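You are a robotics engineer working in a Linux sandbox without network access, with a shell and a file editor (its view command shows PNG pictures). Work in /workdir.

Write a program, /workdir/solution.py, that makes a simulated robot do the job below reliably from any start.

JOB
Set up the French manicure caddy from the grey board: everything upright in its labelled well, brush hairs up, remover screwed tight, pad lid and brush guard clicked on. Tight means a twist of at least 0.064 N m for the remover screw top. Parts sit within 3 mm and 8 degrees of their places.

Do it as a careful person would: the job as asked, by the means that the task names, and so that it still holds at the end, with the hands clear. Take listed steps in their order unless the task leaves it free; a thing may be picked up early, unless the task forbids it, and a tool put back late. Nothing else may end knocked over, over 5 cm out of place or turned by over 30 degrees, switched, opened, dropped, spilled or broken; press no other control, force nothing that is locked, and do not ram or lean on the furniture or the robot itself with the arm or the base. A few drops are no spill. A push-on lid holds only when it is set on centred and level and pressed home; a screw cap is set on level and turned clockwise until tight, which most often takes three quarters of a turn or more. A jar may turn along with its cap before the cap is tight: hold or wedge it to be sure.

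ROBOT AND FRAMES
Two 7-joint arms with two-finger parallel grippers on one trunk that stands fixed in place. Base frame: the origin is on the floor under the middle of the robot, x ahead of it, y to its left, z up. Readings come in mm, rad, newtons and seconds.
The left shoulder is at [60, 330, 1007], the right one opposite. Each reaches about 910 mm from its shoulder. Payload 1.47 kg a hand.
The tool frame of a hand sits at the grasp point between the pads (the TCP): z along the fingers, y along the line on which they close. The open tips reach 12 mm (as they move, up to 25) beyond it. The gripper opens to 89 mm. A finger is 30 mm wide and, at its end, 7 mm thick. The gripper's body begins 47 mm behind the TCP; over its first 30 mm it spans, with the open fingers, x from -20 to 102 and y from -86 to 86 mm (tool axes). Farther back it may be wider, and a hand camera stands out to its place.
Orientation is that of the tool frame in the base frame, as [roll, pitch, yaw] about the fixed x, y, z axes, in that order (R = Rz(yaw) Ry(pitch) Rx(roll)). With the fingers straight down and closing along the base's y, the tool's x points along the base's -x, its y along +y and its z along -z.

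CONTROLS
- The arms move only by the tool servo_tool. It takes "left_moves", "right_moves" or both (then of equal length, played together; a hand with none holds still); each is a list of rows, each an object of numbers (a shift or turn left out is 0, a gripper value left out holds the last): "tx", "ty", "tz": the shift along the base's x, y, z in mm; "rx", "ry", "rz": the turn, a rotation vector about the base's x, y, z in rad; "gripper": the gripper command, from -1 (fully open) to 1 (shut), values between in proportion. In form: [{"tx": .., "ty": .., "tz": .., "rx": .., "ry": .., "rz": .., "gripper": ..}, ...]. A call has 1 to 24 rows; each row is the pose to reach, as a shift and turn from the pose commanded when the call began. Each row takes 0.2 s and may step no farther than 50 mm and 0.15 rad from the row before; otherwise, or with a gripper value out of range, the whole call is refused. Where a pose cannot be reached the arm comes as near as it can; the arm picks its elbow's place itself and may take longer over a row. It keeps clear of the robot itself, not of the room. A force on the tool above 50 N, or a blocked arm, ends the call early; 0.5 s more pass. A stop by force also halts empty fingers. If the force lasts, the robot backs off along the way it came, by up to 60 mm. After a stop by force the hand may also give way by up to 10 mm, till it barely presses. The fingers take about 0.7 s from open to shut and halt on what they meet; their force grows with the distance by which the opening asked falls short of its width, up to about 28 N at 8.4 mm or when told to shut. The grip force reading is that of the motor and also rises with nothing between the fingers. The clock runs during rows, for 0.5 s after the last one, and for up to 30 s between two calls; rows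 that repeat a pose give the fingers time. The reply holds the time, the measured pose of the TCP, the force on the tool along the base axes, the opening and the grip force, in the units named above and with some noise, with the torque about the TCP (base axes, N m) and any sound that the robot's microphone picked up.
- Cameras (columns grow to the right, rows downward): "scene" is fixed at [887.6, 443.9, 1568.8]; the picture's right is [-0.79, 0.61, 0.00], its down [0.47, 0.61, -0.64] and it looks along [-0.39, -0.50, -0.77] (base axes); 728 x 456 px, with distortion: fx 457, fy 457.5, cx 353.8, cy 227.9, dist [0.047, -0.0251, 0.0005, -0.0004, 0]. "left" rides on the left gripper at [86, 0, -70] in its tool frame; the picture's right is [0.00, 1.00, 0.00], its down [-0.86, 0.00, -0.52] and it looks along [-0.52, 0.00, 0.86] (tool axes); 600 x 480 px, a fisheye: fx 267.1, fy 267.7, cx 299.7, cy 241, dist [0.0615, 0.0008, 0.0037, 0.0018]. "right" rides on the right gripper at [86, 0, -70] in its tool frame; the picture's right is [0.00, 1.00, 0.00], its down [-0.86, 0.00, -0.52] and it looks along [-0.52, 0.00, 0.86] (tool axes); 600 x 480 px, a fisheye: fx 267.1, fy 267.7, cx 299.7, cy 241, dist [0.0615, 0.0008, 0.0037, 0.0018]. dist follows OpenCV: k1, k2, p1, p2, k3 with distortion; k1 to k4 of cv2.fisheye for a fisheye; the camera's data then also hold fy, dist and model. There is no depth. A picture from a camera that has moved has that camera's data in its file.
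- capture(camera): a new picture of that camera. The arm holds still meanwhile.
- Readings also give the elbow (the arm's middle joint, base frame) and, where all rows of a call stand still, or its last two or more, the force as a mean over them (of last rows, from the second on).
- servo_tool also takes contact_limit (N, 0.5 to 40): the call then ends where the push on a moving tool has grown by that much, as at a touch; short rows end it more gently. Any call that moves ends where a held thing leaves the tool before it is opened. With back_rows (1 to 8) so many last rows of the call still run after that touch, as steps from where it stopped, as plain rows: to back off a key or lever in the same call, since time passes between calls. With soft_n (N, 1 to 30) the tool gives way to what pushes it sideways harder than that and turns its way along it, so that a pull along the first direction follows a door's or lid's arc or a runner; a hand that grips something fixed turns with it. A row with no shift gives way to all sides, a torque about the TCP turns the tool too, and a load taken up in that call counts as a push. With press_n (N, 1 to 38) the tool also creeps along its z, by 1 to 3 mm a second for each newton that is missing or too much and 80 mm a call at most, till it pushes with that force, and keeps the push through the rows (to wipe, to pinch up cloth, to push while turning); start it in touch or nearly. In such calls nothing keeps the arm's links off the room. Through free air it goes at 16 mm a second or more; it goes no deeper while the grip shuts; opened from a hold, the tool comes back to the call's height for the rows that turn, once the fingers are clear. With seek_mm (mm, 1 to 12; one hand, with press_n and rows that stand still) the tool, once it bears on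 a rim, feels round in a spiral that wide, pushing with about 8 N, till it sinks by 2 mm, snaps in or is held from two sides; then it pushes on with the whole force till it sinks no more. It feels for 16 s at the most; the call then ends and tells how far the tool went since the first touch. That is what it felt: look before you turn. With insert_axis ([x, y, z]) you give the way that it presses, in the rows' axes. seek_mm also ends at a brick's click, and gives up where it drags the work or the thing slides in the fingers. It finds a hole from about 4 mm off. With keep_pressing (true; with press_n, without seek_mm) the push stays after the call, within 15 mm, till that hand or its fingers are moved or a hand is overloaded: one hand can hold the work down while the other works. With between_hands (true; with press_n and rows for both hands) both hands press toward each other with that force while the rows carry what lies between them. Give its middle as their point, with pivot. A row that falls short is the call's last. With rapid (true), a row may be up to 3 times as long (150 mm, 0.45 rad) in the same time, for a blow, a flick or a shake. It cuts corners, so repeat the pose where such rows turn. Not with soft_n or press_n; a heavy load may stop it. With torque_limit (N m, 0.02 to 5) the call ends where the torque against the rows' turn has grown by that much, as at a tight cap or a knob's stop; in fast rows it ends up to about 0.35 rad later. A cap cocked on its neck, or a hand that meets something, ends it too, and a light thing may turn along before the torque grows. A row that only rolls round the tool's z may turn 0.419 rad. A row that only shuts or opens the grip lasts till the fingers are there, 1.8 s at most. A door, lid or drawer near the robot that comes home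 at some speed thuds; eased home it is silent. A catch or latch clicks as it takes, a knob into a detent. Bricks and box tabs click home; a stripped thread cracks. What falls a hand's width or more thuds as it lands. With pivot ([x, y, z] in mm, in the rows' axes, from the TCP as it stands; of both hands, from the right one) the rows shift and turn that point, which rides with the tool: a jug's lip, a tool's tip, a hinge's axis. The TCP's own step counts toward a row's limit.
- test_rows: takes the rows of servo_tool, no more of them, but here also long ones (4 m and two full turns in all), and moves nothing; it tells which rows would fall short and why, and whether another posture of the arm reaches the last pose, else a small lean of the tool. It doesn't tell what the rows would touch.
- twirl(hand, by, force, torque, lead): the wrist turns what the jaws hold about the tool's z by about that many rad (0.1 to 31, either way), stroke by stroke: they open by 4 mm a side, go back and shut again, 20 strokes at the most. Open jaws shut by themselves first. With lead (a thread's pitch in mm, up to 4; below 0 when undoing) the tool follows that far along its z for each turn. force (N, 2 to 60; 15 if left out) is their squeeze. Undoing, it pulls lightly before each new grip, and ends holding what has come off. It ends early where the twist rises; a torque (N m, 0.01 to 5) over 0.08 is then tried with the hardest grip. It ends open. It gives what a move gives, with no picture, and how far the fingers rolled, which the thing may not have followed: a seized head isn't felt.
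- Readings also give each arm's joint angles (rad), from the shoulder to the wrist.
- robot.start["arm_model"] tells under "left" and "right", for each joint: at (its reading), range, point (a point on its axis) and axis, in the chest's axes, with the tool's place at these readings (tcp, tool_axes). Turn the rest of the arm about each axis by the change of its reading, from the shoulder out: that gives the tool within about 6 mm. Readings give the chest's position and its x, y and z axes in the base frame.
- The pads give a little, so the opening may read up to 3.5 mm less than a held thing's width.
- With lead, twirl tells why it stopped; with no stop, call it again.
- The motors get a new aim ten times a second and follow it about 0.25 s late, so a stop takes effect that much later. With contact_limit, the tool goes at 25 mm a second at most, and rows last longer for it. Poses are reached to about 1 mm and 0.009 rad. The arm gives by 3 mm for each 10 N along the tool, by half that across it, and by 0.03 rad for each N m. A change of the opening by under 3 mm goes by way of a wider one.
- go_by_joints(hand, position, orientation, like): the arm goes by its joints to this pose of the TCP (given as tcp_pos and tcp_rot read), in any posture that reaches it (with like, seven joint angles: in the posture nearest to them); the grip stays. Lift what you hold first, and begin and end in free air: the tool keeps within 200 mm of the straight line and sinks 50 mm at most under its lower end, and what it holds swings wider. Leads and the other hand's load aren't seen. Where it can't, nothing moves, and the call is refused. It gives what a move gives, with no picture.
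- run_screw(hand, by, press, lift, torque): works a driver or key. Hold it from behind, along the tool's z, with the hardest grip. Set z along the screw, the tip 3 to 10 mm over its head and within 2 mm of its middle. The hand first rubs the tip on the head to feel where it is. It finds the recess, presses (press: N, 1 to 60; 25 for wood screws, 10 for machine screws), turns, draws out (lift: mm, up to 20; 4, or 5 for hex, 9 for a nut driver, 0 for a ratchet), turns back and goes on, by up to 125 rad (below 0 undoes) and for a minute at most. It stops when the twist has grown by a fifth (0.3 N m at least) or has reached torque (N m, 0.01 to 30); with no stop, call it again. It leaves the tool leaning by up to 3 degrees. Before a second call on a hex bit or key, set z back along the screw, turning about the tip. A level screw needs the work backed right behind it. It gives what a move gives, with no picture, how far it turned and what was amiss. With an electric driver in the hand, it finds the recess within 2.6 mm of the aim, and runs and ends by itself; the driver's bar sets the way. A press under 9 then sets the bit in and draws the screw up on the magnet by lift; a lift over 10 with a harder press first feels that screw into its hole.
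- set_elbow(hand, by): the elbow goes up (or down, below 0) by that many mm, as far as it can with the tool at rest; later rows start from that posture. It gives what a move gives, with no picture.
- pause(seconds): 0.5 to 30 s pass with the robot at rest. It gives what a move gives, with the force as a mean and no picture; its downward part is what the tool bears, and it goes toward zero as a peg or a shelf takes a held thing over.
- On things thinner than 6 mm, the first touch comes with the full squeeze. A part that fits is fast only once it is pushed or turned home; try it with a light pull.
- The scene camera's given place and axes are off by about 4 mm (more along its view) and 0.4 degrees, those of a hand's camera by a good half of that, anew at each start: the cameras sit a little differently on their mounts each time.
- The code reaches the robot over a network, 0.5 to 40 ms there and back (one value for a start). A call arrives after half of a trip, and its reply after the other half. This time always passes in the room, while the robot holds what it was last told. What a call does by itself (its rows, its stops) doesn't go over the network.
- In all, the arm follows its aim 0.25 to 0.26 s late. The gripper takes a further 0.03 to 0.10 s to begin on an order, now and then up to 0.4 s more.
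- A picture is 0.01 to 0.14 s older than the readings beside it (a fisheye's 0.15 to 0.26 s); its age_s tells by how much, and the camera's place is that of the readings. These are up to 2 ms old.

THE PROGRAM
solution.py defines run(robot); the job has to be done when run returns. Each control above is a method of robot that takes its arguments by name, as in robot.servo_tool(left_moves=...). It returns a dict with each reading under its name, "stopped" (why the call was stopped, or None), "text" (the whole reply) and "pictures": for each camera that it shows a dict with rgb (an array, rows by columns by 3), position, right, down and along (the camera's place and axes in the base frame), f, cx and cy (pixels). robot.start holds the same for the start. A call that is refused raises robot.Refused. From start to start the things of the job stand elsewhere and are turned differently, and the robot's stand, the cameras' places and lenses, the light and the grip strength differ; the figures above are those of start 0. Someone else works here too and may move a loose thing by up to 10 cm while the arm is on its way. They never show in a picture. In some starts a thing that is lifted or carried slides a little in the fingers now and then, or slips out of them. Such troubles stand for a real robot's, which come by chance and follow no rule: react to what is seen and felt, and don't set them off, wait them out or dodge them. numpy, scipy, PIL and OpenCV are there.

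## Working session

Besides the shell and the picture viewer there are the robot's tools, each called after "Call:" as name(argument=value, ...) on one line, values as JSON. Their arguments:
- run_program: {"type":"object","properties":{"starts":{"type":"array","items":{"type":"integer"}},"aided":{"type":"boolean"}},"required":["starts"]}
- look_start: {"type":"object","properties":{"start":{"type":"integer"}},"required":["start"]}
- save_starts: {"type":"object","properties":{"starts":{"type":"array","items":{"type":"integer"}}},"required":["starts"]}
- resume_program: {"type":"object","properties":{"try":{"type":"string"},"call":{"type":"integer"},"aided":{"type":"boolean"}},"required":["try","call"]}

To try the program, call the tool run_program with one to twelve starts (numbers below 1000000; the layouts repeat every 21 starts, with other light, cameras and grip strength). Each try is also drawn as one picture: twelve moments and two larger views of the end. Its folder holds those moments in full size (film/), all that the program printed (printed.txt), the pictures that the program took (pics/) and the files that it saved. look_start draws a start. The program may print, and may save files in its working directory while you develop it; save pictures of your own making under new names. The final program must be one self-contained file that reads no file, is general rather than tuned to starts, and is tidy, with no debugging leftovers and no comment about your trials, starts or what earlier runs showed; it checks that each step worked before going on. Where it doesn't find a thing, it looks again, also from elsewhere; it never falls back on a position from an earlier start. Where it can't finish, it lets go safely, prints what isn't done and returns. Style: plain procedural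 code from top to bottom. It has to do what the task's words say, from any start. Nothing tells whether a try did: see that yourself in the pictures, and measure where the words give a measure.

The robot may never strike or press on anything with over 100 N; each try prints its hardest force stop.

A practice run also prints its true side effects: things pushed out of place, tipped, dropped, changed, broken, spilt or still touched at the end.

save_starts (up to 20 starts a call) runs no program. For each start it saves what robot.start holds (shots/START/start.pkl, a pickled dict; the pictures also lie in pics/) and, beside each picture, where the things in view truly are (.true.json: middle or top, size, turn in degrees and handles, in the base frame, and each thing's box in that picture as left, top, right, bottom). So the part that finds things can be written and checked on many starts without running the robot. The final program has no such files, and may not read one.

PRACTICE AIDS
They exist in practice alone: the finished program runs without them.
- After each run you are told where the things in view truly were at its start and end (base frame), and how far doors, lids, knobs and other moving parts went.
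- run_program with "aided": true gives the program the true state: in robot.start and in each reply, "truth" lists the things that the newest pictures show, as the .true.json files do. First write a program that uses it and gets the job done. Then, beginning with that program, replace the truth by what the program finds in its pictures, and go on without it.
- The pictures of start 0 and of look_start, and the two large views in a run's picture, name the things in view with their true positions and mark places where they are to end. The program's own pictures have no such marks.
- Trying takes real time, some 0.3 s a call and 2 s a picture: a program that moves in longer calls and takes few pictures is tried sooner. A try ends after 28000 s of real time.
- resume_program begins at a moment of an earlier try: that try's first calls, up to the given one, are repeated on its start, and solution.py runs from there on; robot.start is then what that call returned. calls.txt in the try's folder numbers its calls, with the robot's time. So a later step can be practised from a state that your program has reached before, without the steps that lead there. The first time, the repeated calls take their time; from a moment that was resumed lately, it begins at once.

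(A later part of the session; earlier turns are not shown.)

```bash
cd /workdir && sed -n 480,960p solution.py
```

```text
            cosine = (radius - normals[k, 0] / normals[k, 1] * (eye_height - height)) / eye_radius
            for angle in np.arccos(cosine) * np.array([1, -1]) if abs(cosine) < 0.97 else ():
                way = np.cos(angle) * front + np.sin(angle) * side
                edge = runs[k, 0] * axis + runs[k, 1] * way
                count = int(np.linalg.norm(edge) * np.linalg.norm(np.cross(unit(edge), unit(eye - foot))) / 3) + 1
                rows += [(foot + height * axis + radius * way + edge * (i + 0.5) / count, unit(edge), way)
                         for i in range(count)]
        if k > 0:
            angles = np.linspace(0, 2 * np.pi, int(radius * 1.6) + 4, endpoint=False)
            below, above = facing(k - 1, angles), facing(k, angles)
            convex = runs[k - 1, 1] * runs[k, 0] > runs[k - 1, 0] * runs[k, 1]
            sharp = normals[k - 1] @ normals[k] < 0.4 or len(set(colours[k - 1:k + 1]) - {None, "label"}) == 2
            for angle in angles[((below != above) & convex) | (below & above & sharp)]:
                way = np.cos(angle) * front + np.sin(angle) * side
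                rows.append((foot + height * axis + radius * way, np.cross(axis, way), way))
    points, tangents, outward = (np.array(column) for column in zip(*rows))
    seen = ~hidden(eye, points, {name: place}, -0.4)
    return points[seen], tangents[seen], outward[seen]


def fit_part(name, place, views, shift=5.0, tilt=0.2, reaches=(4, 3, 2, 2)):
    """Refines a part's place on the edges in the views. Returns the place and its support.

    shift (one number, or three along the base's axes) and tilt tell how far it may be off.
    """
    others = others_than(name)
    middle = place[0] + place[1] * length(name) / 2
    first, second = across(place[1])

    def motion(x):
        return middle + x[:3], turn(x[3] * first + x[4] * second)

    def placed(x):
        centre, rotation = motion(x)
        return centre + rotation @ (place[0] - middle), rotation @ place[1]

    def observe(x, reach):
        centre, rotation = motion(x)
        seen, edges = [], []
        for view in views:
            points, tangents, outward = part_outline(name, placed(x), view.eye)
            keep = shows(view, points) & ~hidden(view.eye, points, others) & ~behind_caddy(view.eye, points, 3.0)
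            if keep.any():
                seen.append((view, (points[keep] - centre) @ rotation))
                edges.append(find_edges(view, points[keep], tangents[keep], outward[keep], reach))

        def predict(y):
            centre, rotation = motion(y)
            return np.concatenate([project(view, centre + points @ rotation.T) for view, points in seen])
        return [predict] + ([np.concatenate(column) for column in zip(*edges)] or [[], [], []])

    x, support = fit_edges(np.zeros(5), np.r_[np.ones(3) * shift, tilt, tilt] / 3, observe, reaches)
    return placed(x), support


def behind_caddy(eye, points, ring_margin=0.0):
    """Which points the caddy hides from an eye, or are seen within ring_margin of a well's ring."""
    low, eye, wells = to_caddy(points), to_caddy(eye), np.array(list(WELLS.values()))
    on_top = (low + (eye - low) * (-low[..., 2:] / np.maximum(eye[2] - low[..., 2:], 1)))[..., :2]
    covered = (low[..., 2] < 0.5) & (np.abs(on_top) < CADDY_HALF + 1).all(-1)
    if ring_margin:
        off_ring = np.linalg.norm(on_top[..., None, :] - wells[:, :2], axis=-1) - wells[:, 3] + 1.5
        covered |= (np.abs(off_ring) < ring_margin).any(-1)
    return covered


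# ---------------------------------------------------------------- finding parts

def balance_colours(views):
    """Sets each camera's gain so that the board reads as a neutral grey of 100."""
    board = from_caddy(grid(np.arange(-160, 70, 10), np.r_[-310:-150:10, 160:310:10], [BOARD_Z]).reshape(-1, 3))
    for hand in HANDS:
        colours = [sample(view.image, project(view, board[shows(view, board)])) for view in views if view.hand == hand]
        S.gain[hand] = np.float32(100 / np.median(np.concatenate(colours), axis=0))


def sort_colours(view):
    """Sorts a view's pixels into colour bins, and notes how much each bin speaks for each colour.

    A colour counts for more the rarer it is in its setting: the table, the floor or the caddy.
    """
    red, green, blue = np.moveaxis(view.image * S.gain[view.hand], 2, 0)
    level = (red + green + blue) / 3 + 15
    hues = np.stack([np.log(level / 115), (red - green) / level, (blue - green) / level])
    flat = (grid(*map(np.arange, level.shape))[..., ::-1] - view.centre) / view.focal
    spread = np.linalg.norm(flat, axis=-1, keepdims=True)
    angle = spread / (1 + view.dist[0] * spread ** 2)
    rays = np.concatenate([unit(flat) * np.sin(angle), np.cos(angle)], -1) @ view.axes.T
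    low, high = (to_caddy(view.eye + rays * (view.eye[2] - S.caddy[2] - z) / np.maximum(-rays[..., 2:], 0.01))
                 for z in (TABLE_Z, 0))
    off_table = (low[..., 0] < WORK_LOW[0] + 15) | (np.abs(low[..., 1]) > WORK_HIGH[1] + 80)
    setting = np.where((np.abs(high[..., :2]) < CADDY_HALF).all(-1), 2, off_table)
    cells = np.int32((hues - HUE_LOW[:, None, None]) / HUE_STEP[:, None, None])
    bins = np.ravel_multi_index((setting, *cells), (3,) + HUE_BINS, mode="clip")
    counts = np.bincount(bins[view.free > 0], minlength=3 * np.prod(HUE_BINS)).reshape((3,) + HUE_BINS)
    usual = ndimage.gaussian_filter(counts / (counts.sum((1, 2, 3), keepdims=True) + 2000), (0, 0.7, 0.7, 0.7)).ravel()
    present, bins = np.unique(bins, return_inverse=True)
    view.bins = np.uint16((bins.reshape(level.shape) + 1) * (view.free > 0))
    view.odds = {None: np.zeros(len(present) + 1, np.float32)}
    for colour in list(COLOURS) + list(MIXED):
        ratio = colour_share(colour)[present % np.prod(HUE_BINS)] / (usual[present] + 2e-6)
        view.odds[colour] = np.float32(np.r_[0, np.minimum(np.log(0.15 + ratio), 2.5)])


@cache
def colour_share(colour):
    """How the pixels of a colour are shared among the bins."""
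    if colour in MIXED:
        return np.mean([colour_share(plain) for plain in MIXED[colour]], axis=0)
    mean, spread = COLOURS[colour]
    hues = HUE_LOW + (grid(*map(np.arange, HUE_BINS)) + 0.5) * HUE_STEP
    share = (1 + (((hues - mean) / spread) ** 2).sum(-1) / 8) ** -5.5
    return (share / share.sum()).ravel()


def bins_at(view, bins, points):
    pixels = np.int32(project(view, points) + 0.5)
    return bins[np.clip(pixels[..., 1], 0, bins.shape[0] - 1), np.clip(pixels[..., 0], 0, bins.shape[1] - 1)]


def unclaimed_bins(view, name):
    """A view's colour bins, blanked where the other known parts are."""
    if not hasattr(view, "bins"):
        sort_colours(view)
    taken = np.zeros(view.bins.shape, np.uint8)
    for other, (foot, axis) in S.places.items():
        if other != name and unit(foot - view.eye) @ view.axes[:, 2] > 0.1:
            ways = heading(np.arange(16) * np.pi / 8)[:, :2] @ np.array(across(axis))
            rings = [project(view, foot + height * axis + (radius + 1.5) * ways) for height, radius in corners(other)]
            for pair in zip(rings, rings[1:]):
                cv2.fillConvexPoly(taken, cv2.convexHull(np.int32(np.concatenate(pair) + 0.5)), 1)
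    return view.bins * (1 - taken)


@cache
def surface_points(name, count=120):
    """Evenly spread points on a part: their coordinates, normals and colours, in its own frame."""
    shape = corners(name)
    runs = np.diff(shape, axis=0)
    steps = (np.arange(50) + 0.5) / 50
    fine = (shape[:-1, None] + runs[:, None] * steps[:, None]).reshape(-1, 2)
    area = np.cumsum(fine[:, 1] * np.repeat(np.linalg.norm(runs, axis=1), 50))
    index = np.searchsorted(area, (np.arange(count) + 0.5) / count * area[-1])
    ways, normals = heading(np.arange(count) * 2.39996), unit(runs[:, ::-1] * [-1, 1])[index // 50]
    return (ways * fine[index, 1:] + UP * fine[index, :1], ways * normals[:, 1:] + UP * normals[:, :1],
            [PROFILES[name][k][2] for k in index // 50])


def colour_match(name, middles, axes, views, bins, count=120):
    """How well the views' colours agree with a part at each of many places."""
    points, normals, colours = surface_points(name, count)
    frames = np.stack([*across(axes), axes], 1)
    points, normals = middles[:, None] + (points - UP * length(name) / 2) @ frames, normals @ frames
    total = np.zeros(len(middles))
    for view, view_bins in zip(views, bins):
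        facing = np.maximum(np.einsum("hpk,hk->hp", normals, unit(view.eye - middles)), 0)
        found = bins_at(view, view_bins, points) * ~behind_caddy(view.eye, points)
        for colour in set(colours):
            chosen = np.array([c == colour for c in colours])
            total += (view.odds[colour][found[:, chosen]] * facing[:, chosen]).sum(1)
    return total * 4 / count / len(views)


def views_of(point, views, most=6):
    """The nearest views that show a point."""
    showing = [view for view in views if shows(view, point[None])[0]]
    return sorted(showing, key=lambda view: np.linalg.norm(view.eye - point))[:most]


def ground(points):
    """The height of the table, the board or the caddy under points."""
    flat = to_caddy(points)[..., :2]
    height = np.where((np.abs(flat - BOARD_MIDDLE) < BOARD_HALF).all(-1), BOARD_Z, TABLE_Z)
    on_caddy = (np.abs(flat) < CADDY_HALF).all(-1)
    if on_caddy.any():
        height[on_caddy] = 0
        for x, y, depth, radius in WELLS.values():
            height[np.hypot(flat[..., 0] - x, flat[..., 1] - y) < radius + 1] = -depth
    return height + S.caddy[2]


def air_under(name, feet, axes):
    """How far a part would sink from each of many places; negative if it is in the ground."""
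    shape = np.vstack([corners(name), (0, corners(name)[1, 1])])
    ways = heading(np.arange(8) * np.pi / 4)
    rings = (shape[:, None, :1] * UP + shape[:, None, 1:] * ways).reshape(-1, 3)
    points = feet[:, None] + rings @ np.stack([*across(axes), axes], 1)
    return (points[..., 2] - ground(points)).min(1)


def match_part(name, middles, axes, views, bins, shift, tilt):
    """Starting from the best of many guesses, the resting place where a part's colours match best."""
    random = np.random.default_rng(0)
    for count in (40, 40, 60, 60, 120, 120, 120):
        air = air_under(name, middles - axes * length(name) / 2, axes)
        middles = middles - UP * (air - np.clip(air, 0, 14 if name == "brush" else 1))[:, None]
        order = np.argsort(-colour_match(name, middles, axes, views, bins, count))
        parents = order[np.arange(70) % min(5, len(order))]
        noise = random.normal(size=(2, 70, 3)) * (np.arange(70) >= 5)[:, None]
        middles, axes = middles[parents] + shift * noise[0], unit(axes[parents] + tilt * noise[1])
        shift, tilt = 0.7 * shift, 0.75 * tilt
    return middles[0] - axes[0] * length(name) / 2, axes[0]


def unsupported(name, place):
    """By how much a part at a place hangs in the air or sinks into the ground."""
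    if name in CLOSURES and CLOSURES[name][0] in S.places:
        if np.linalg.norm(place[0] - goal_of(name)[0]) < overlap(name) + 4:
            return 0.0
    air = air_under(name, place[0][None], place[1][None])[0]
    return max(-air - 2, air - (14 if name == "brush" else 2), 0)


def judge(name, place, views, bins):
    """Fits a part on the edges. Returns its place and how sure that is, from 0 to 1."""
    (foot, axis), support = fit_part(name, place, views)
    match = colour_match(name, (foot + axis * length(name) / 2)[None], axis[None], views, bins)[0]
    amiss = unsupported(name, (foot, axis))
    return (foot, axis), support * np.clip(match, 0.01, 1) ** 0.5 * (0.96 + 0.04 * axis[2]) / (1 + amiss / 20)


def examine(name, guesses, views):
    """Fits a part near each of some places.

    Returns the best place and its merit, which is about 1 for a part that is there.
    """
    bins, fits = [unclaimed_bins(view, name) for view in views], []
    for guess in guesses:
        (foot, axis), support = fit_part(name, guess, views, np.array([4, 4, 6]), 0.12)
        match = colour_match(name, (foot + axis * length(name) / 2)[None], axis[None], views, bins)[0]
        merit = support + 0.4 * np.clip(match, -1, 0.5) - 0.003 * np.linalg.norm(guess[0] - guesses[0][0])
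        fits.append(((foot, axis), merit))
    return max(fits, key=lambda fit: fit[1])


def lifted(place, heights):
    return [(place[0] + height * UP, place[1]) for height in heights]


def leanings(name):
    """The ways in which a part may stand in its place: the brush has play in its well."""
    foot, axis = goal_of(name)
    ways = heading(np.arange(8) * np.pi / 4) if name == "brush" else []
    return [(foot, axis)] + [(foot - 0.6 * way, unit(axis + 0.05 * way)) for way in ways]


def reverse(name, place):
    return place[0] + length(name) * place[1], -place[1]


def looks_reversed(name, place, views):
    """Whether the views show a hollow part's open end where a place has its closed one."""
    if name not in HOLLOW:
        return False
    (foot, axis), (radius, unevenness) = place, HOLLOW[name]
    steps = np.arange(40) + 0.5
    disc = radius * np.sqrt(steps / 40)[:, None] * heading(2.4 * steps)[:, :2] @ np.array(across(axis))
    evidence = 0.0
    for view in views:
        facing = unit(view.eye - foot) @ axis
        face = foot + disc + (facing > 0) * length(name) * axis
        covered = ~shows(view, face) | hidden(view.eye, face, others_than(name)) | behind_caddy(view.eye, face)
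        if abs(facing) > 0.35 and not covered.any():
            shades = np.log(sample(view.image, project(view, face)).sum(1) + 30)
            evidence += facing * min(shades.std() / unevenness - 1, 1)
    return evidence > 0.5 * axis[2]


def is_near(place, goal, within=4.5):
    return np.linalg.norm(place[0] - goal[0]) < within and place[1] @ goal[1] > np.cos(0.11)


def seen_home(name, views):
    """Whether the views show a part down in its place."""
    place, merit = examine(name, leanings(name) + lifted(goal_of(name), (5, 10, 15)), views)
    return merit > 0.58 and is_near(place, goal_of(name), 3.5)


def identify(name, point, views, bins):
    """Tries a part standing, leaning, lying and upside down, with its telltale at a point.

    Returns the best place and how sure it is. A part that may have fallen is also tried end for end.
    """
    height = TELLTALE[name][0]
    shift = 2 + np.interp(height, *corners(name)[1:-1].T) / 4
    tilt = min(0.3, 2 * shift / length(name))
    around = heading(np.arange(72) * np.pi / 36)
    leaning, steep = unit(UP + 0.35 * around[::6]), unit(UP + np.vstack([around[::6], 2 * around[3::6]]))
    best = (None, 0.0)
    for ways, sway in ((UP[None], 0), (leaning, tilt), (np.vstack([around, steep, -steep]), tilt), (-leaning, tilt)):
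        axes = np.tile(ways, (3, 1))
        middles = point + axes * (length(name) / 2 - height + np.repeat([-9, 0, 9], len(ways))[:, None])
        place = match_part(name, middles, axes, views, bins, shift, sway)
        best = max(best, judge(name, place, views, bins), key=lambda result: result[1])
    if best[0] is not None and (S.tries[name] or best[0][1][2] < 0.9):
        reversed_fit = judge(name, reverse(name, best[0]), views, bins)
        if looks_reversed(name, best[0], views) if name in HOLLOW else reversed_fit[1] > best[1]:
            return reversed_fit
    return best


def among_others(points):
    """Which points lie behind the board, where other things are kept."""
    return to_caddy(points)[..., 0] > BOARD_MIDDLE[0] + BOARD_HALF[0]


def search(names, views, low, high):
    """Seeks parts in a box of the caddy's frame, and notes the places of those it finds."""
    cells = from_caddy(grid(*[np.arange(a, b, 3.5) for a, b in zip(low, high)])).astype(np.float32)
    pixels = []
    for view in views:
        pixel = np.int32(project(view, cells) + 0.5)
        index = np.ravel_multi_index((pixel[..., 1], pixel[..., 0]), view.free.shape, mode="clip")
        pixels.append(np.int32(index * (np.linalg.norm(cells - view.eye, axis=-1) < 420)))
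    for name in names:
        S.places.pop(name, None)
    for name in names:
        height, colour = TELLTALE[name]
        radius = np.interp(height, *corners(name)[1:-1].T)
        bins = {id(view): unclaimed_bins(view, name) for view in views}
        odds = [view.odds[colour][bins[id(view)].ravel()][index] for view, index in zip(views, pixels)]
        votes = ndimage.gaussian_filter(sum(odds) / (sum(o != 0 for o in odds) + 1.5), min(radius, 14) / 8)
        best = (None, 0.0)
        if S.tries[name] and (name in WELLS or CLOSURES[name][0] in S.places):
            near = views_of(goal_of(name)[0], views)
            best = (goal_of(name), 1.0) if near and seen_home(name, near) else best
        for _ in range(8):
            peak = cells[np.unravel_index(votes.argmax(), votes.shape)].astype(float)
            if votes.max() < 0.1 or best[1] > 0.55:
                break
            votes[np.linalg.norm(cells - peak, axis=-1) < radius + 14] = 0
            votes[among_others(cells)] *= 0.6
            near = views_of(peak, views)
            if len(near) > 1:
                best = max(best, identify(name, peak, near, [bins[id(view)] for view in near]), key=lambda r: r[1])
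        S.sure[name] = best[1]
        if best[1] > 0.5 or (best[1] > 0.3 and not among_others(best[0][0])):
            S.places[name] = best[0]


# ---------------------------------------------------------------- moving
# A tool's pose is (x, y, z, roll, lean x, lean y): the fingers point down, are rolled about
# the vertical, and then lean toward (lean x, lean y) by the length of that vector.

def rotation_of(poses):
    swing = poses[..., [5, 4, 3]] * [1, -1, 0]
    return turn(swing) @ turn(poses[..., 3:4] * UP) @ FINGERS_DOWN


def pose_of(positions, rotations, near):
    """Poses from positions and rotations, their rolls as close as can be to near."""
    fingers = rotations[..., 2]
    lean = unit(fingers[..., :2]) * np.arccos(np.clip(-fingers[..., 2:], -1, 1))
    poses = np.concatenate([positions, 0 * lean[..., :1], lean], -1)
    roll = np.swapaxes(rotation_of(poses), -1, -2) @ rotations
    poses[..., 3] = near + wrap(np.arctan2(roll[..., 0, 1], roll[..., 0, 0]) - near)
    return poses


def raised(pose, height):
    return pose + np.array([0, 0, height, 0, 0, 0])


def rolled(pose, angle):
    return pose + np.array([0, 0, 0, angle, 0, 0])


def wrist_of(hand, positions, rotations):
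    """Where the wrist is, seen from the shoulder."""
    return positions - 247 * rotations[..., 2] - SHOULDER[hand]


def bearing(vectors):
    return np.arctan2(vectors[..., 1], vectors[..., 0])


def arm_poses(hand, positions, rotations):
    """Poses whose rolls keep the wrist's last joint nearest to its middle."""
    return pose_of(positions, rotations, bearing(wrist_of(hand, positions, rotations)))


def effort(hand, poses):
    """How awkward poses are for an arm; infinite where they are out of its reach."""
    rotations = rotation_of(poses)
    fingers, wrist = rotations[..., 2], wrist_of(hand, poses[:, :3], rotations)
    along = (wrist * fingers).sum(1)
    span = np.hypot(np.linalg.norm(wrist - along[:, None] * fingers, axis=1) - 76, along)
    roll, outward = np.abs(poses[:, 3] - bearing(wrist)), unit(wrist[:, :2])
    ahead = (poses[:, 4:] * outward).sum(1)
    aside = np.linalg.norm(poses[:, 4:] - ahead[:, None] * outward, axis=1)
    excess = np.maximum([(span - 600) / 35, (170 - wrist[:, 0]) / 25, (roll - 2.3) / 0.4, -1.5 * ahead, 0.5 * aside], 0)
    return np.where((span < 645) & (wrist[:, 0] > 120) & (roll < 3), (excess ** 2).sum(0) + 0.05 * roll ** 2, np.inf)


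def call(control, **arguments):
    """Uses one of the robot's controls and keeps its readings."""
    try:
        reply = getattr(S.robot, control)(**arguments)
    except S.robot.Refused as refusal:
        raise Trouble(f"{control} was refused: {refusal}") from refusal
    S.reply.update(reply)
    return reply


def tool(hand):
    return np.array(S.reply[hand + "_tcp_pos"]), Rotation.from_euler("xyz", S.reply[hand + "_tcp_rot"]).as_matrix()


def measured(hand):
    return pose_of(*tool(hand), S.aim[hand][3])


def opening(hand):
    return S.reply[hand + "_grip_width"]


def line(start, end, step, angle=0.13):
    """Poses that lead from start to end in steps of at most step and angle."""
    change = end - start
    count = max(np.linalg.norm(change[:3]) / step, (abs(change[3]) + np.linalg.norm(change[4:])) / angle, 1)
    return np.linspace(start, end, int(np.ceil(count)) + 1)[1:]


def rows_for(hand, poses):
    """Poses as servo rows: shifts and turns from the pose that is commanded now."""
    aim = S.aim[hand]
    turns = Rotation.from_matrix(rotation_of(poses) @ rotation_of(aim).T).as_rotvec()
    return [dict(zip(("tx", "ty", "tz", "rx", "ry", "rz"), row.tolist()))
            for row in np.hstack([poses[:, :3] - aim[:3], turns])]


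def play(hand, poses, width=None, **options):
    """Moves through poses. Returns whether a limit in the options ended that early."""
    for first in range(0, len(poses), 22):
        part, start = poses[first:first + 22], S.aim[hand]
        rows = rows_for(hand, part)
        if width is not None:
            rows[0]["gripper"] = float(np.clip(1 - 2 * width / FULLY_OPEN, -1, 1))
        reply = call("servo_tool", **{hand + "_moves": rows}, **options)
        stop, short = reply["stopped"] or "", "out of reach" in reply["text"]
        S.snapped |= "snap" in reply["text"] or "click" in reply["text"]
        if "row's line" in stop:
            way = unit(part[-1, :3] - start[:3])
            S.aim[hand] = np.r_[start[:3] + way * (way @ (tool(hand)[0] - start[:3])), part[-1, 3:]]
        elif stop or short or "press_n" in options:
            passed = part[np.argmin(np.linalg.norm(rotation_of(part) - tool(hand)[1], axis=(1, 2)))]
            S.aim[hand] = pose_of(*tool(hand), passed[3])
        else:
            S.aim[hand] = part[-1]
        if short or "left the tool" in stop or (stop and not options):
            raise Trouble(f"the {hand} arm was stopped: {stop or 'out of reach'}")
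        if stop:
            return True
    return False


def move(hand, pose, step=20.0, angle=0.13, **options):
    return play(hand, line(S.aim[hand], pose, step, angle), **options)


def set_opening(hand, width):
    play(hand, S.aim[hand][None], width)


def creep(hand, pose):
    """Goes slowly to a pose, making up for how far the tool is now off its aim."""
    S.aim[hand] = S.aim[hand] + 0.7 * (measured(hand) - S.aim[hand])
    return move(hand, pose, 4.0, contact_limit=5)


def capture(hand):
    picture = call("capture", camera=hand)["pictures"][hand]
    return make_view(picture, hand, {side: tool(side) for side in HANDS}, {side: opening(side) for side in HANDS})


def look(hand):
    """A view taken once the arm has come to rest."""
    play(hand, S.aim[hand][None])
    return capture(hand)
```

```bash
cd /workdir && sed -n 960,1400p solution.py
```

```text
# ---------------------------------------------------------------- keeping clear

@cache
def gripper_points(*widths):
    """Points on the gripper at these openings, in the tool frame."""
    boxes = [box for width in widths for box in gripper_boxes(width)[:6]] + gripper_boxes(max(widths))[6:]
    return np.float32(np.vstack([box_points(box, 5 if box[5] > -15 else 9 if box[4] > -130 else 14) for box in boxes]))


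def part_points(name, place, count):
    foot, axis = place
    points = surface_points(name, count)[0] * ([1.1, 1.1, 1] if name in STAGES[0] else 1)
    return foot + points @ np.stack([*across(axis), axis])


def map_cells(points):
    cells = np.int32((points[..., :2] - MAP_LOW) / MAP_STEP)
    last = np.int32((MAP_HIGH - MAP_LOW) / MAP_STEP) - 1
    return np.clip(cells[..., 0], 0, last[0]), np.clip(cells[..., 1], 0, last[1])


def map_points():
    return grid(*[np.arange(low + MAP_STEP / 2, high, MAP_STEP) for low, high in zip(MAP_LOW, MAP_HIGH)], [0])[:, :, 0]


def height_map(leave_out=()):
    """The height of what stands on the table, grown sideways by each of the MARGINS.

    A part that got lost is assumed in its well. Beyond the work area, where other things are kept,
    a wall is assumed; with the smallest margin it gives way around the parts that are left out.
    """
    points = map_points()
    x, y, _ = np.moveaxis(to_caddy(points), 2, 0)
    heights = np.where((np.abs(x - BOARD_MIDDLE[0]) < BOARD_HALF[0]) & (np.abs(y) < BOARD_HALF[1]), BOARD_Z, TABLE_Z)
    heights[(np.abs(x) < CADDY_HALF[0]) & (np.abs(y) < CADDY_HALF[1])] = 0
    for at_x, at_y, half_x, half_y, top in FIXTURES:
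        heights[(np.abs(x - at_x) < half_x) & (np.abs(y - at_y) < half_y)] = top
    heights = np.float32(heights + S.caddy[2] + 1)
    places = {name: goal_of(name) for name in WELLS if S.tries[name]} | S.places
    for name in set(places) - set(leave_out):
        skin = part_points(name, places[name], 5000)
        np.maximum.at(heights, map_cells(skin), skin[:, 2] + 4)
    beyond = np.maximum(x - 80, np.abs(y) - WORK_HIGH[1])
    wall = np.float32(np.select([x > 240, beyond > 25, beyond > 0], [150, 45, 15], 0) + S.caddy[2] + TABLE_Z)
    layers = [np.maximum(heights, wall) for _ in MARGINS]
    for name in set(leave_out) & set(S.places):
        around = np.linalg.norm((points - middle_of(name))[..., :2], axis=-1) < 70
        layers[0][around] = heights[around]
    discs = [cv2.getStructuringElement(cv2.MORPH_ELLIPSE, (int(2 * m / MAP_STEP) + 1,) * 2) for m in MARGINS]
    return np.stack([cv2.dilate(layer, disc) for layer, disc in zip(layers, discs)], -1)


def depth_in(heights, poses, points):
    """How far the tool would have to rise from each pose for its points to clear each map."""
    world = np.float32(poses[:, None, :3]) + points @ np.float32(np.swapaxes(rotation_of(poses), 1, 2))
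    return (heights[map_cells(world)] - world[..., 2:]).max(1)


def travel(hand, pose, width=None):
    """Goes to a pose, rising over what is in the way; ends above it if it is too near to things."""
    points, step, floor = gripper_points(round(opening(hand)), round(width or opening(hand))), 44.0, 90
    leave_out = ()
    if S.load and S.load.hand == hand:
        points, step, floor = np.vstack([points, part_points(S.load.name, S.load.hold, 600)]), 24.0, TABLE_Z
        leave_out = (S.load.name,)
    heights = np.maximum(height_map(leave_out)[..., -1:], S.caddy[2] + floor - 20)
    way = np.vstack([S.aim[hand], line(S.aim[hand], pose, step)])
    fine = np.linspace(way[0], way[-1], 4 * len(way) - 3)
    needed = ndimage.maximum_filter1d(fine[:, 2] + depth_in(heights, fine, points)[:, 0] + 20, 9)[::4]
    needed = np.minimum(np.maximum.accumulate(needed), np.maximum.accumulate(needed[::-1])[::-1])
    way[:, 2] = np.maximum(way[:, 2], needed)
    lift = [way[0]] * (2 if way[0, 2] > S.aim[hand][2] + 1 else 0)
    stations = [S.aim[hand]] + lift + list(way[1:])
    play(hand, np.vstack([line(start, end, step + 1, 0.135) for start, end in zip(stations, stations[1:])]), width)


def joints(hand):
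    return np.array(S.reply[hand + "_joint angles"])


def arm_at(hand, angles):
    """At these joint angles: the joints' points and then the TCP, the joints' axes, the tool's rotation."""
    model = S.model[hand]
    rotation, shift, points, axes = np.eye(3), S.chest, [], []
    for axis, point, step in zip(model["axis"], model["point"], turn(model["axis"] * (angles - model["at"])[:, None])):
        points.append(rotation @ point + shift)
        axes.append(rotation @ axis)
        shift, rotation = shift + rotation @ (point - step @ point), rotation @ step
    return np.array(points + [rotation @ model["tcp"] + shift]), np.array(axes), rotation @ model["tool_axes"].T


def link_points(points, axes):
    """Points along the middle of an arm's links, from the shoulder to behind the gripper."""
    shoulder, upper_arm, elbow, wrist = points[[1, 2, 3, 5]]
    forearm = wrist + axes[4] * ((elbow - wrist) @ axes[4])
    flange = points[6] + axes[6] * ((wrist - points[6]) @ axes[6])
    return np.vstack([np.linspace(shoulder, upper_arm, 5), elbow, np.linspace(forearm, wrist, 7), flange])


def foresee(hand, poses):
    """The joint angles and link points along poses, the joints turning as little as they can.

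    The lists end early at a pose that is out of reach.
    """
    angles, track, links = joints(hand), [], []
    low, high = S.model[hand]["range"].T
    for position, rotation in zip(poses[:, :3], rotation_of(poses)):
        for _ in range(3):
            points, axes, now = arm_at(hand, angles)
            miss = np.r_[(position - points[-1]) / 1000, np.cross(now.T, rotation.T).sum(0) / 2]
            slopes = np.vstack([np.cross(axes, points[-1] - points[:-1]).T / 1000, axes.T])
            angles = angles + slopes.T @ np.linalg.solve(slopes @ slopes.T + 1e-4 * np.eye(6), miss)
        if np.linalg.norm(miss) > 0.003 or np.minimum(angles - low, high - angles).min() < 0.05:
            break
        track.append(angles)
        links.append(link_points(points, axes))
    return track, links


def table_top(heights):
    """The top of a height map, for finding distances."""
    points = map_points()
    points[..., 2] = heights[..., -1]
    return cKDTree(points[::5, ::5].reshape(-1, 3))


def strain(hand, stations, top):
    """How hard it is for an arm to go through stations from where it is.

    It is infinite if the arm cannot, or if it comes too near to the table's top or the robot itself.
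    """
    poses = np.vstack([line(start, end, 40) for start, end in zip([S.aim[hand]] + stations, stations)])
    track, links = foresee(hand, poses)
    if len(track) < len(poses):
        return np.inf
    low, high = S.model[hand]["range"].T
    spare = np.minimum(track - low, high - track).min()
    swing = np.abs(np.diff([joints(hand)] + track, axis=0)).max()
    points, axes, _ = arm_at(OTHER[hand], joints(OTHER[hand]))
    body = cKDTree(np.vstack([MAST, link_points(points, axes), np.linspace(points[6], points[7], 4)]))
    links = np.vstack(links)
    gap = min(top.query(links, distance_upper_bound=130)[0].min() - 85, body.query(links)[0].min() - 150)
    if gap < 0 or swing > 0.8:
        return np.inf
    return np.square(np.maximum([(0.4 - spare) / 0.2, (swing - 0.3) / 0.15, (30 - gap) / 20], 0)).sum()


def reachable(hand, stations):
    """Whether the robot's own test lets an arm go through stations from where it is."""
    path = np.vstack([line(start, end, 400, 0.9) for start, end in zip([S.aim[hand]] + stations, stations)])
    try:
        return "every row is in reach" in call("test_rows", **{hand + "_moves": rows_for(hand, path[:24])})["text"]
    except Trouble:
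        return False


def home_pose(hand):
    return np.array([330, 420 * SIDE[hand], 1030, 0.3 * SIDE[hand], 0, 0])


def park(hand):
    """Takes an arm to its side, and back into the posture that it first had there."""
    home, risen = home_pose(hand), raised(S.aim[hand], max(1030 - S.aim[hand][2], 0))
    if np.linalg.norm(S.aim[hand] - home) < 5:
        return
    with reported():
        if S.caddy is None:
            move(hand, home, 45)
        elif np.isfinite(strain(hand, [raised(S.aim[hand], 30), home], table_top(height_map()))):
            travel(hand, home)
        else:
            move(hand, risen)
    posture = S.posture.setdefault(hand, joints(hand))
    if np.abs(joints(hand) - posture).max() > 0.3 or np.linalg.norm(S.aim[hand] - home) > 5:
        with reported():
            call("go_by_joints", hand=hand, position=home[:3].tolist(), like=posture.tolist(),
                 orientation=Rotation.from_matrix(rotation_of(home)).as_euler("xyz").tolist())
            S.aim[hand] = pose_of(*tool(hand), home[3])


# ---------------------------------------------------------------- planning grips
# A hold is a part's place in the frame of the tool that grips it.

def goal_of(name):
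    """The place where a part belongs."""
    if name in WELLS:
        x, y, depth, _ = WELLS[name]
        return from_caddy([x, y, -depth]), UP
    host, height, _ = CLOSURES[name]
    foot, axis = S.places[host]
    return foot + height * axis, axis


def overlap(name):
    """How deep a part goes into its well, or over what it closes."""
    return WELLS[name][2] if name in WELLS else length(CLOSURES[name][0]) - CLOSURES[name][1]


def hold_for(grip, pitch, overshoot):
    """The hold with the fingers pitched against the axis, their tips overshooting the grip."""
    height, girth = grip
    axis = np.array([np.sin(pitch), 0, -np.cos(pitch)])
    return (finger_reach(girth) - overshoot) * UP - height * axis, axis


def holding(pose, hold, place):
    """The pose nearest to a pose at which a part in this hold is at a place."""
    rotation = rotation_of(pose)
    for _ in range(2):
        rotation = turn(np.cross(rotation @ hold[1], place[1])) @ rotation
    return pose_of(place[0] - rotation @ hold[0], rotation, pose[3])


def grip_poses(way, place, heights, hands, lift):
    """For each hand, the best poses that hold a part at a place in one way, with their costs.

    The part may be spun about its axis at will. The open fingers must be able to come
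    straight down, and the arm must also reach lift higher.
    """
    name, hold, width = way.name, way.hold, way.width
    first, second = across(place[1])
    sides = heading(np.arange(36) * np.pi / 18)[:, :2] @ np.stack([first, second])
    frames = np.stack([np.cross(sides, place[1]), sides, np.tile(place[1], (36, 1))], -1)
    forward = unit(np.cross([0, 1, 0], hold[1]))
    rotations = frames @ np.stack([forward, np.cross(hold[1], forward), hold[1]])
    rotations = rotations[rotations[:, 2, 2] < 0.02]
    if not len(rotations):
        return {}
    positions = place[0] - rotations @ hold[0]
    poses = {hand: arm_poses(hand, positions, rotations) for hand in hands}
    costs = {hand: np.maximum(effort(hand, poses[hand]), effort(hand, raised(poses[hand], lift))) for hand in hands}
    kept = np.isfinite(np.min(list(costs.values()), axis=0))
    if not kept.any():
        return {}
    tried, points = poses[hands[0]][kept], gripper_points(width, way.girth)
    clear = (depth_in(heights, tried, points) < 0).sum(1)
    skin = part_points(name, hold, 600)
    sweep = np.swapaxes(rotations[kept], 1, 2)[:, None, :, 2] * np.arange(0, 60, 4)[:, None]
    passing = skin[None, None] - sweep[:, :, None]
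    for box in np.reshape(gripper_boxes(width - 3), (-1, 3, 2)):
        if box[2, 1] > passing[..., 2].min():
            clear[((passing > box[:, 0]) & (passing < box[:, 1])).all(-1).any((1, 2))] = 0
    crowding = np.full(len(kept), np.inf)
    crowding[kept] = np.array([np.inf, 3, 1.2, 0.3, 0])[clear] + 3 * rotations[kept, 2, 1] ** 2
    totals = {hand: costs[hand] + crowding for hand in hands}
    return {hand: [(total[k], poses[hand][k]) for k in np.argsort(total)[::2] if np.isfinite(total[k])]
            for hand, total in totals.items()}


def aside_of(hand, pose):
    """A second pose from which to look at what is under the fingers."""
    return min((rolled(pose, angle) for angle in (1.1, -1.1)), key=lambda other: effort(hand, other[None])[0])


def route_of(plan):
    """The stations through which a plan takes its arm."""
    over_pick, over_put = (raised(pose, max(S.caddy[2] + 120 - pose[2], 55)) for pose in (plan.pick, plan.put))
    return [aside_of(plan.hand, over_pick), over_pick, plan.pick, over_pick, over_put, plan.put, over_put]


def balked(pick):
    """What it costs that grips like this one were stopped by something before."""
    closing = rotation_of(pick)[:, 1]
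    return 4 * sum(np.linalg.norm(pick[:3] - other[:3]) < 15 and abs(closing @ rotation_of(other)[:, 1]) > 0.85
                   for other in S.balked)


def plans_with(way, goals, pick_heights, put_heights):
    """Plans that take a part to one of the goals, holding it in one way; the cheapest first."""
    picks = grip_poses(way, S.places[way.name], pick_heights, HANDS, 70)
    for hand in picks:
        picks[hand] = sorted(((cost + balked(pick), pick) for cost, pick in picks[hand]), key=lambda item: item[0])
    hands, plans = [hand for hand in picks if picks[hand]], []
    for goal in goals if hands else ():
        for hand, puts in grip_poses(way, goal, put_heights, hands, 50).items():
            plans += [SimpleNamespace(**vars(way), hand=hand, pick=pick, put=put, goal=goal,
                                      cost=way.basic + pick_cost + put_cost)
                      for (pick_cost, pick), (put_cost, put) in product(picks[hand][:2], puts)]
    return sorted(plans, key=lambda plan: plan.cost)


def ways_to_hold(name, purpose):
    """The ways in which a part may be held for a purpose, the most natural first."""
    grips, pitches = GRIPS[name][:1], [0, 12, 24, 36, 48, 60, 70, 80, 90]
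    if purpose == "home":
        pitches = [0] if name in ("screw top", "pad lid") else pitches
    elif S.places[name][1][2] < 0.9:
        grips = GRIPS[name]
        pitches += [105, 120, 135, 150, 160, 170, -80, -90, -105] if purpose == "lie" else []
    ways = [SimpleNamespace(name=name, purpose=purpose, hold=hold_for(grip, np.radians(pitch), overshoot),
                            girth=grip[1], width=grip[1] + gap, sink=3.5 * (overshoot < 1),
                            basic=DETOURS[purpose][0] + rank + abs(pitch) / 40 + shallow + narrow)
            for (rank, grip), pitch in product(enumerate(grips), pitches)
            for overshoot, shallow in ((10, 0), (5, 0.5), (2.5, 2), (0.5, 4))
            for gap, narrow in ((18, 0), (10, 0.7))]
    return sorted(ways, key=lambda way: way.basic)


def cheapest_plan(name, purpose, goals, limit):
    """The cheapest plan below a limit that takes a part to one of the goals, or None."""
    at_pick = height_map((name,))
    at_goal = at_pick - DETOURS[purpose][1]
    if purpose == "home" and name in CLOSURES:
        at_goal = height_map((name, CLOSURES[name][0]))
        at_pick = at_goal if is_seated(name) else at_pick
    best, strains, top = None, {}, table_top(at_pick)
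    for way in ways_to_hold(name, purpose):
        if way.basic > limit:
            break
        for plan in plans_with(way, goals, at_pick, at_goal)[:40]:
            if plan.cost > limit:
                break
            key = (plan.hand, *np.round(np.r_[plan.pick[3:], plan.put[3:], plan.put[:2] / 500], 1))
            if key not in strains:
                strains[key] = strain(plan.hand, route_of(plan), top)
            plan.cost += strains[key]
            if plan.cost < limit and reachable(plan.hand, route_of(plan)):
                best, limit = plan, plan.cost - 0.15
    return best


def free_spots(name, axis, count):
    """Roomy places on the board where a part can rest along an axis, and be gripped again from above."""
    heights, grip = height_map((name,)), GRIPS[name][0]
    way = SimpleNamespace(name=name, hold=hold_for(grip, np.arccos(axis[2]), 2.5), girth=grip[1], width=grip[1] + 18)
    room = ndimage.distance_transform_edt(np.abs(heights[..., 0] - S.caddy[2] - BOARD_Z - 1) < 1) * MAP_STEP
    spots = from_caddy(grid(np.arange(-150, 60, 10), np.arange(-300, 301, 10), [BOARD_Z]).reshape(-1, 3))
    feet = spots - axis * length(name) / 2
    feet -= UP * air_under(name, feet, np.tile(axis, (len(feet), 1)))[:, None]
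    spine = feet[:, None] + np.linspace(0, length(name), 9)[:, None] * axis
    spare = room[map_cells(spine)].min(1) - corners(name)[:, 1].max()
    above = np.tile(FINGERS_DOWN, (len(spots), 1, 1))
    costs = sum(np.minimum(effort(hand, arm_poses(hand, spots + 130 * UP, above)), 4) for hand in HANDS)
    costs += np.linalg.norm(spots - middle_of(name), axis=1) / 400 - np.minimum(spare, 30) / 10
    costs[spare <= 4] = np.inf
    chosen = []
    while len(chosen) < count and np.isfinite(costs.min()):
        place = feet[costs.argmin()], axis
        handy = any(grip_poses(way, place, heights, HANDS, 70).values())
        chosen += [place] * handy
        costs[np.linalg.norm(feet - place[0], axis=1) < (60 if handy else 30)] = np.inf
    return chosen


def best_plan(name, limit):
    """The cheapest plan below a limit that takes a part home, or else to where it is easier to take from."""
    best = cheapest_plan(name, "home", [goal_of(name)], limit)
    detours = {} if name == "brush" else {"stand": [(UP, 4)]}
    if S.places[name][1][2] < 0.9:
        detours["lie"] = [(axis, 2) for axis in heading(np.array([-1.2, -0.4, 0.4, 1.2]))]
    for purpose, choices in detours.items():
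        limit = best.cost if best else limit
        if limit > DETOURS[purpose][0] + 2 and purpose not in S.detours[name]:
            goals = [goal for axis, count in choices for goal in free_spots(name, axis, count)]
            best = cheapest_plan(name, purpose, goals, limit) or best
    return best


# ---------------------------------------------------------------- looking

def camera_pose(hand, eye, roll, tilt):
    """The pose that puts a hand's camera at an eye, with the fingers tilted toward the camera's side.

    Near the body the tilt is lessened, and far away the eye is drawn in.
    """
    for _ in range(40):
        pose = np.r_[0, 0, 0, roll, tilt * heading(roll)[:2]]
        pose[:3] = eye - rotation_of(pose) @ CAMERA_AT
        if effort(hand, pose[None])[0] < 1.2:
            break
        if wrist_of(hand, pose[:3], rotation_of(pose))[0] < 170:
            tilt -= 0.05
        else:
            eye = eye - 8 * unit((eye - SHOULDER[hand]) * [1, 1, 0])
    return pose


def find_caddy():
    """Finds the caddy from high above. Returns the views that show it."""
    for x, y in ((470, 200), (400, 120), (560, 280)):
        views = []
        for hand in HANDS:
            move(hand, camera_pose(hand, np.array([x, y * SIDE[hand], 1150]), 0.0, 0.55), 45)
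            views.append(look(hand))
        caddy, match = max(map(spot_caddy, views), key=lambda result: result[1])
        if match > 0.5:
            S.caddy = caddy
            if fit_caddy(views, np.array([10, 10, 20, 0.1]), (8, 8, 6, 3)) > 0.3:
                return views
            S.caddy = None
    raise Trouble("the caddy was not found")


def views_from(hand, eyes):
    """Views from eyes (a point in the caddy's frame, a roll and a tilt), as far as the arm gets there."""
    views, top = [], table_top(height_map())
    for eye, roll, tilt in eyes:
        pose = camera_pose(hand, from_caddy(eye), roll, tilt)
        if not np.isfinite(strain(hand, [pose], top)):
            park(hand)
        if np.isfinite(strain(hand, [pose], top)):
            travel(hand, pose, FULLY_OPEN)
            views.append(look(hand))
    return views


def caddy_views(hand):
    """Views of the caddy with the hand turned in many ways, from which its camera is calibrated."""
    away = bearing(S.caddy - np.r_[SHOULDER[hand], 0])
    around = [(190 * UP + 86 * heading(roll), roll, 0.0) for roll in away + np.array([-1.5, 0, 1.5]) * SIDE[hand]]
    return views_from(hand, around + [((-70, 0, 234), away / 2, 0.545), ((-150, 0, 214), away, 0.95)])


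def side_views(hand, eyes):
    views = views_from(hand, [((x, y * SIDE[hand], 224), 0.0, tilt) for x, y, tilt in eyes])
    park(hand)
    return views


def survey():
    """Finds the caddy, calibrates the cameras on it and finds the parts."""
    views, sides = find_caddy(), []
    park("left")
    for hand in HANDS[::-1]:
        views += caddy_views(hand)
        park(hand)
        sides += side_views(hand, FIRST_EYES)
    views += sides
    if fit_caddy(views, np.array([5, 5, 5, 0.05]), (8, 6, 3, 2, 2), np.array([0.5, 0.5, 0.5, 1, 1, 1])) < 0.5:
        raise Trouble("the caddy could not be measured")
    for view in views:
        mount_camera(view, S.mount[view.hand])
    balance_colours(views[2:])
    search(list(PROFILES), sides, WORK_LOW, WORK_HIGH)


def seek(names, near):
    """Looks for lost parts, first on the side where they were last seen, then everywhere and from elsewhere."""
    x, y, _ = to_caddy(near)
    hands, views = HANDS[::1 if y > 0 else -1], []
```

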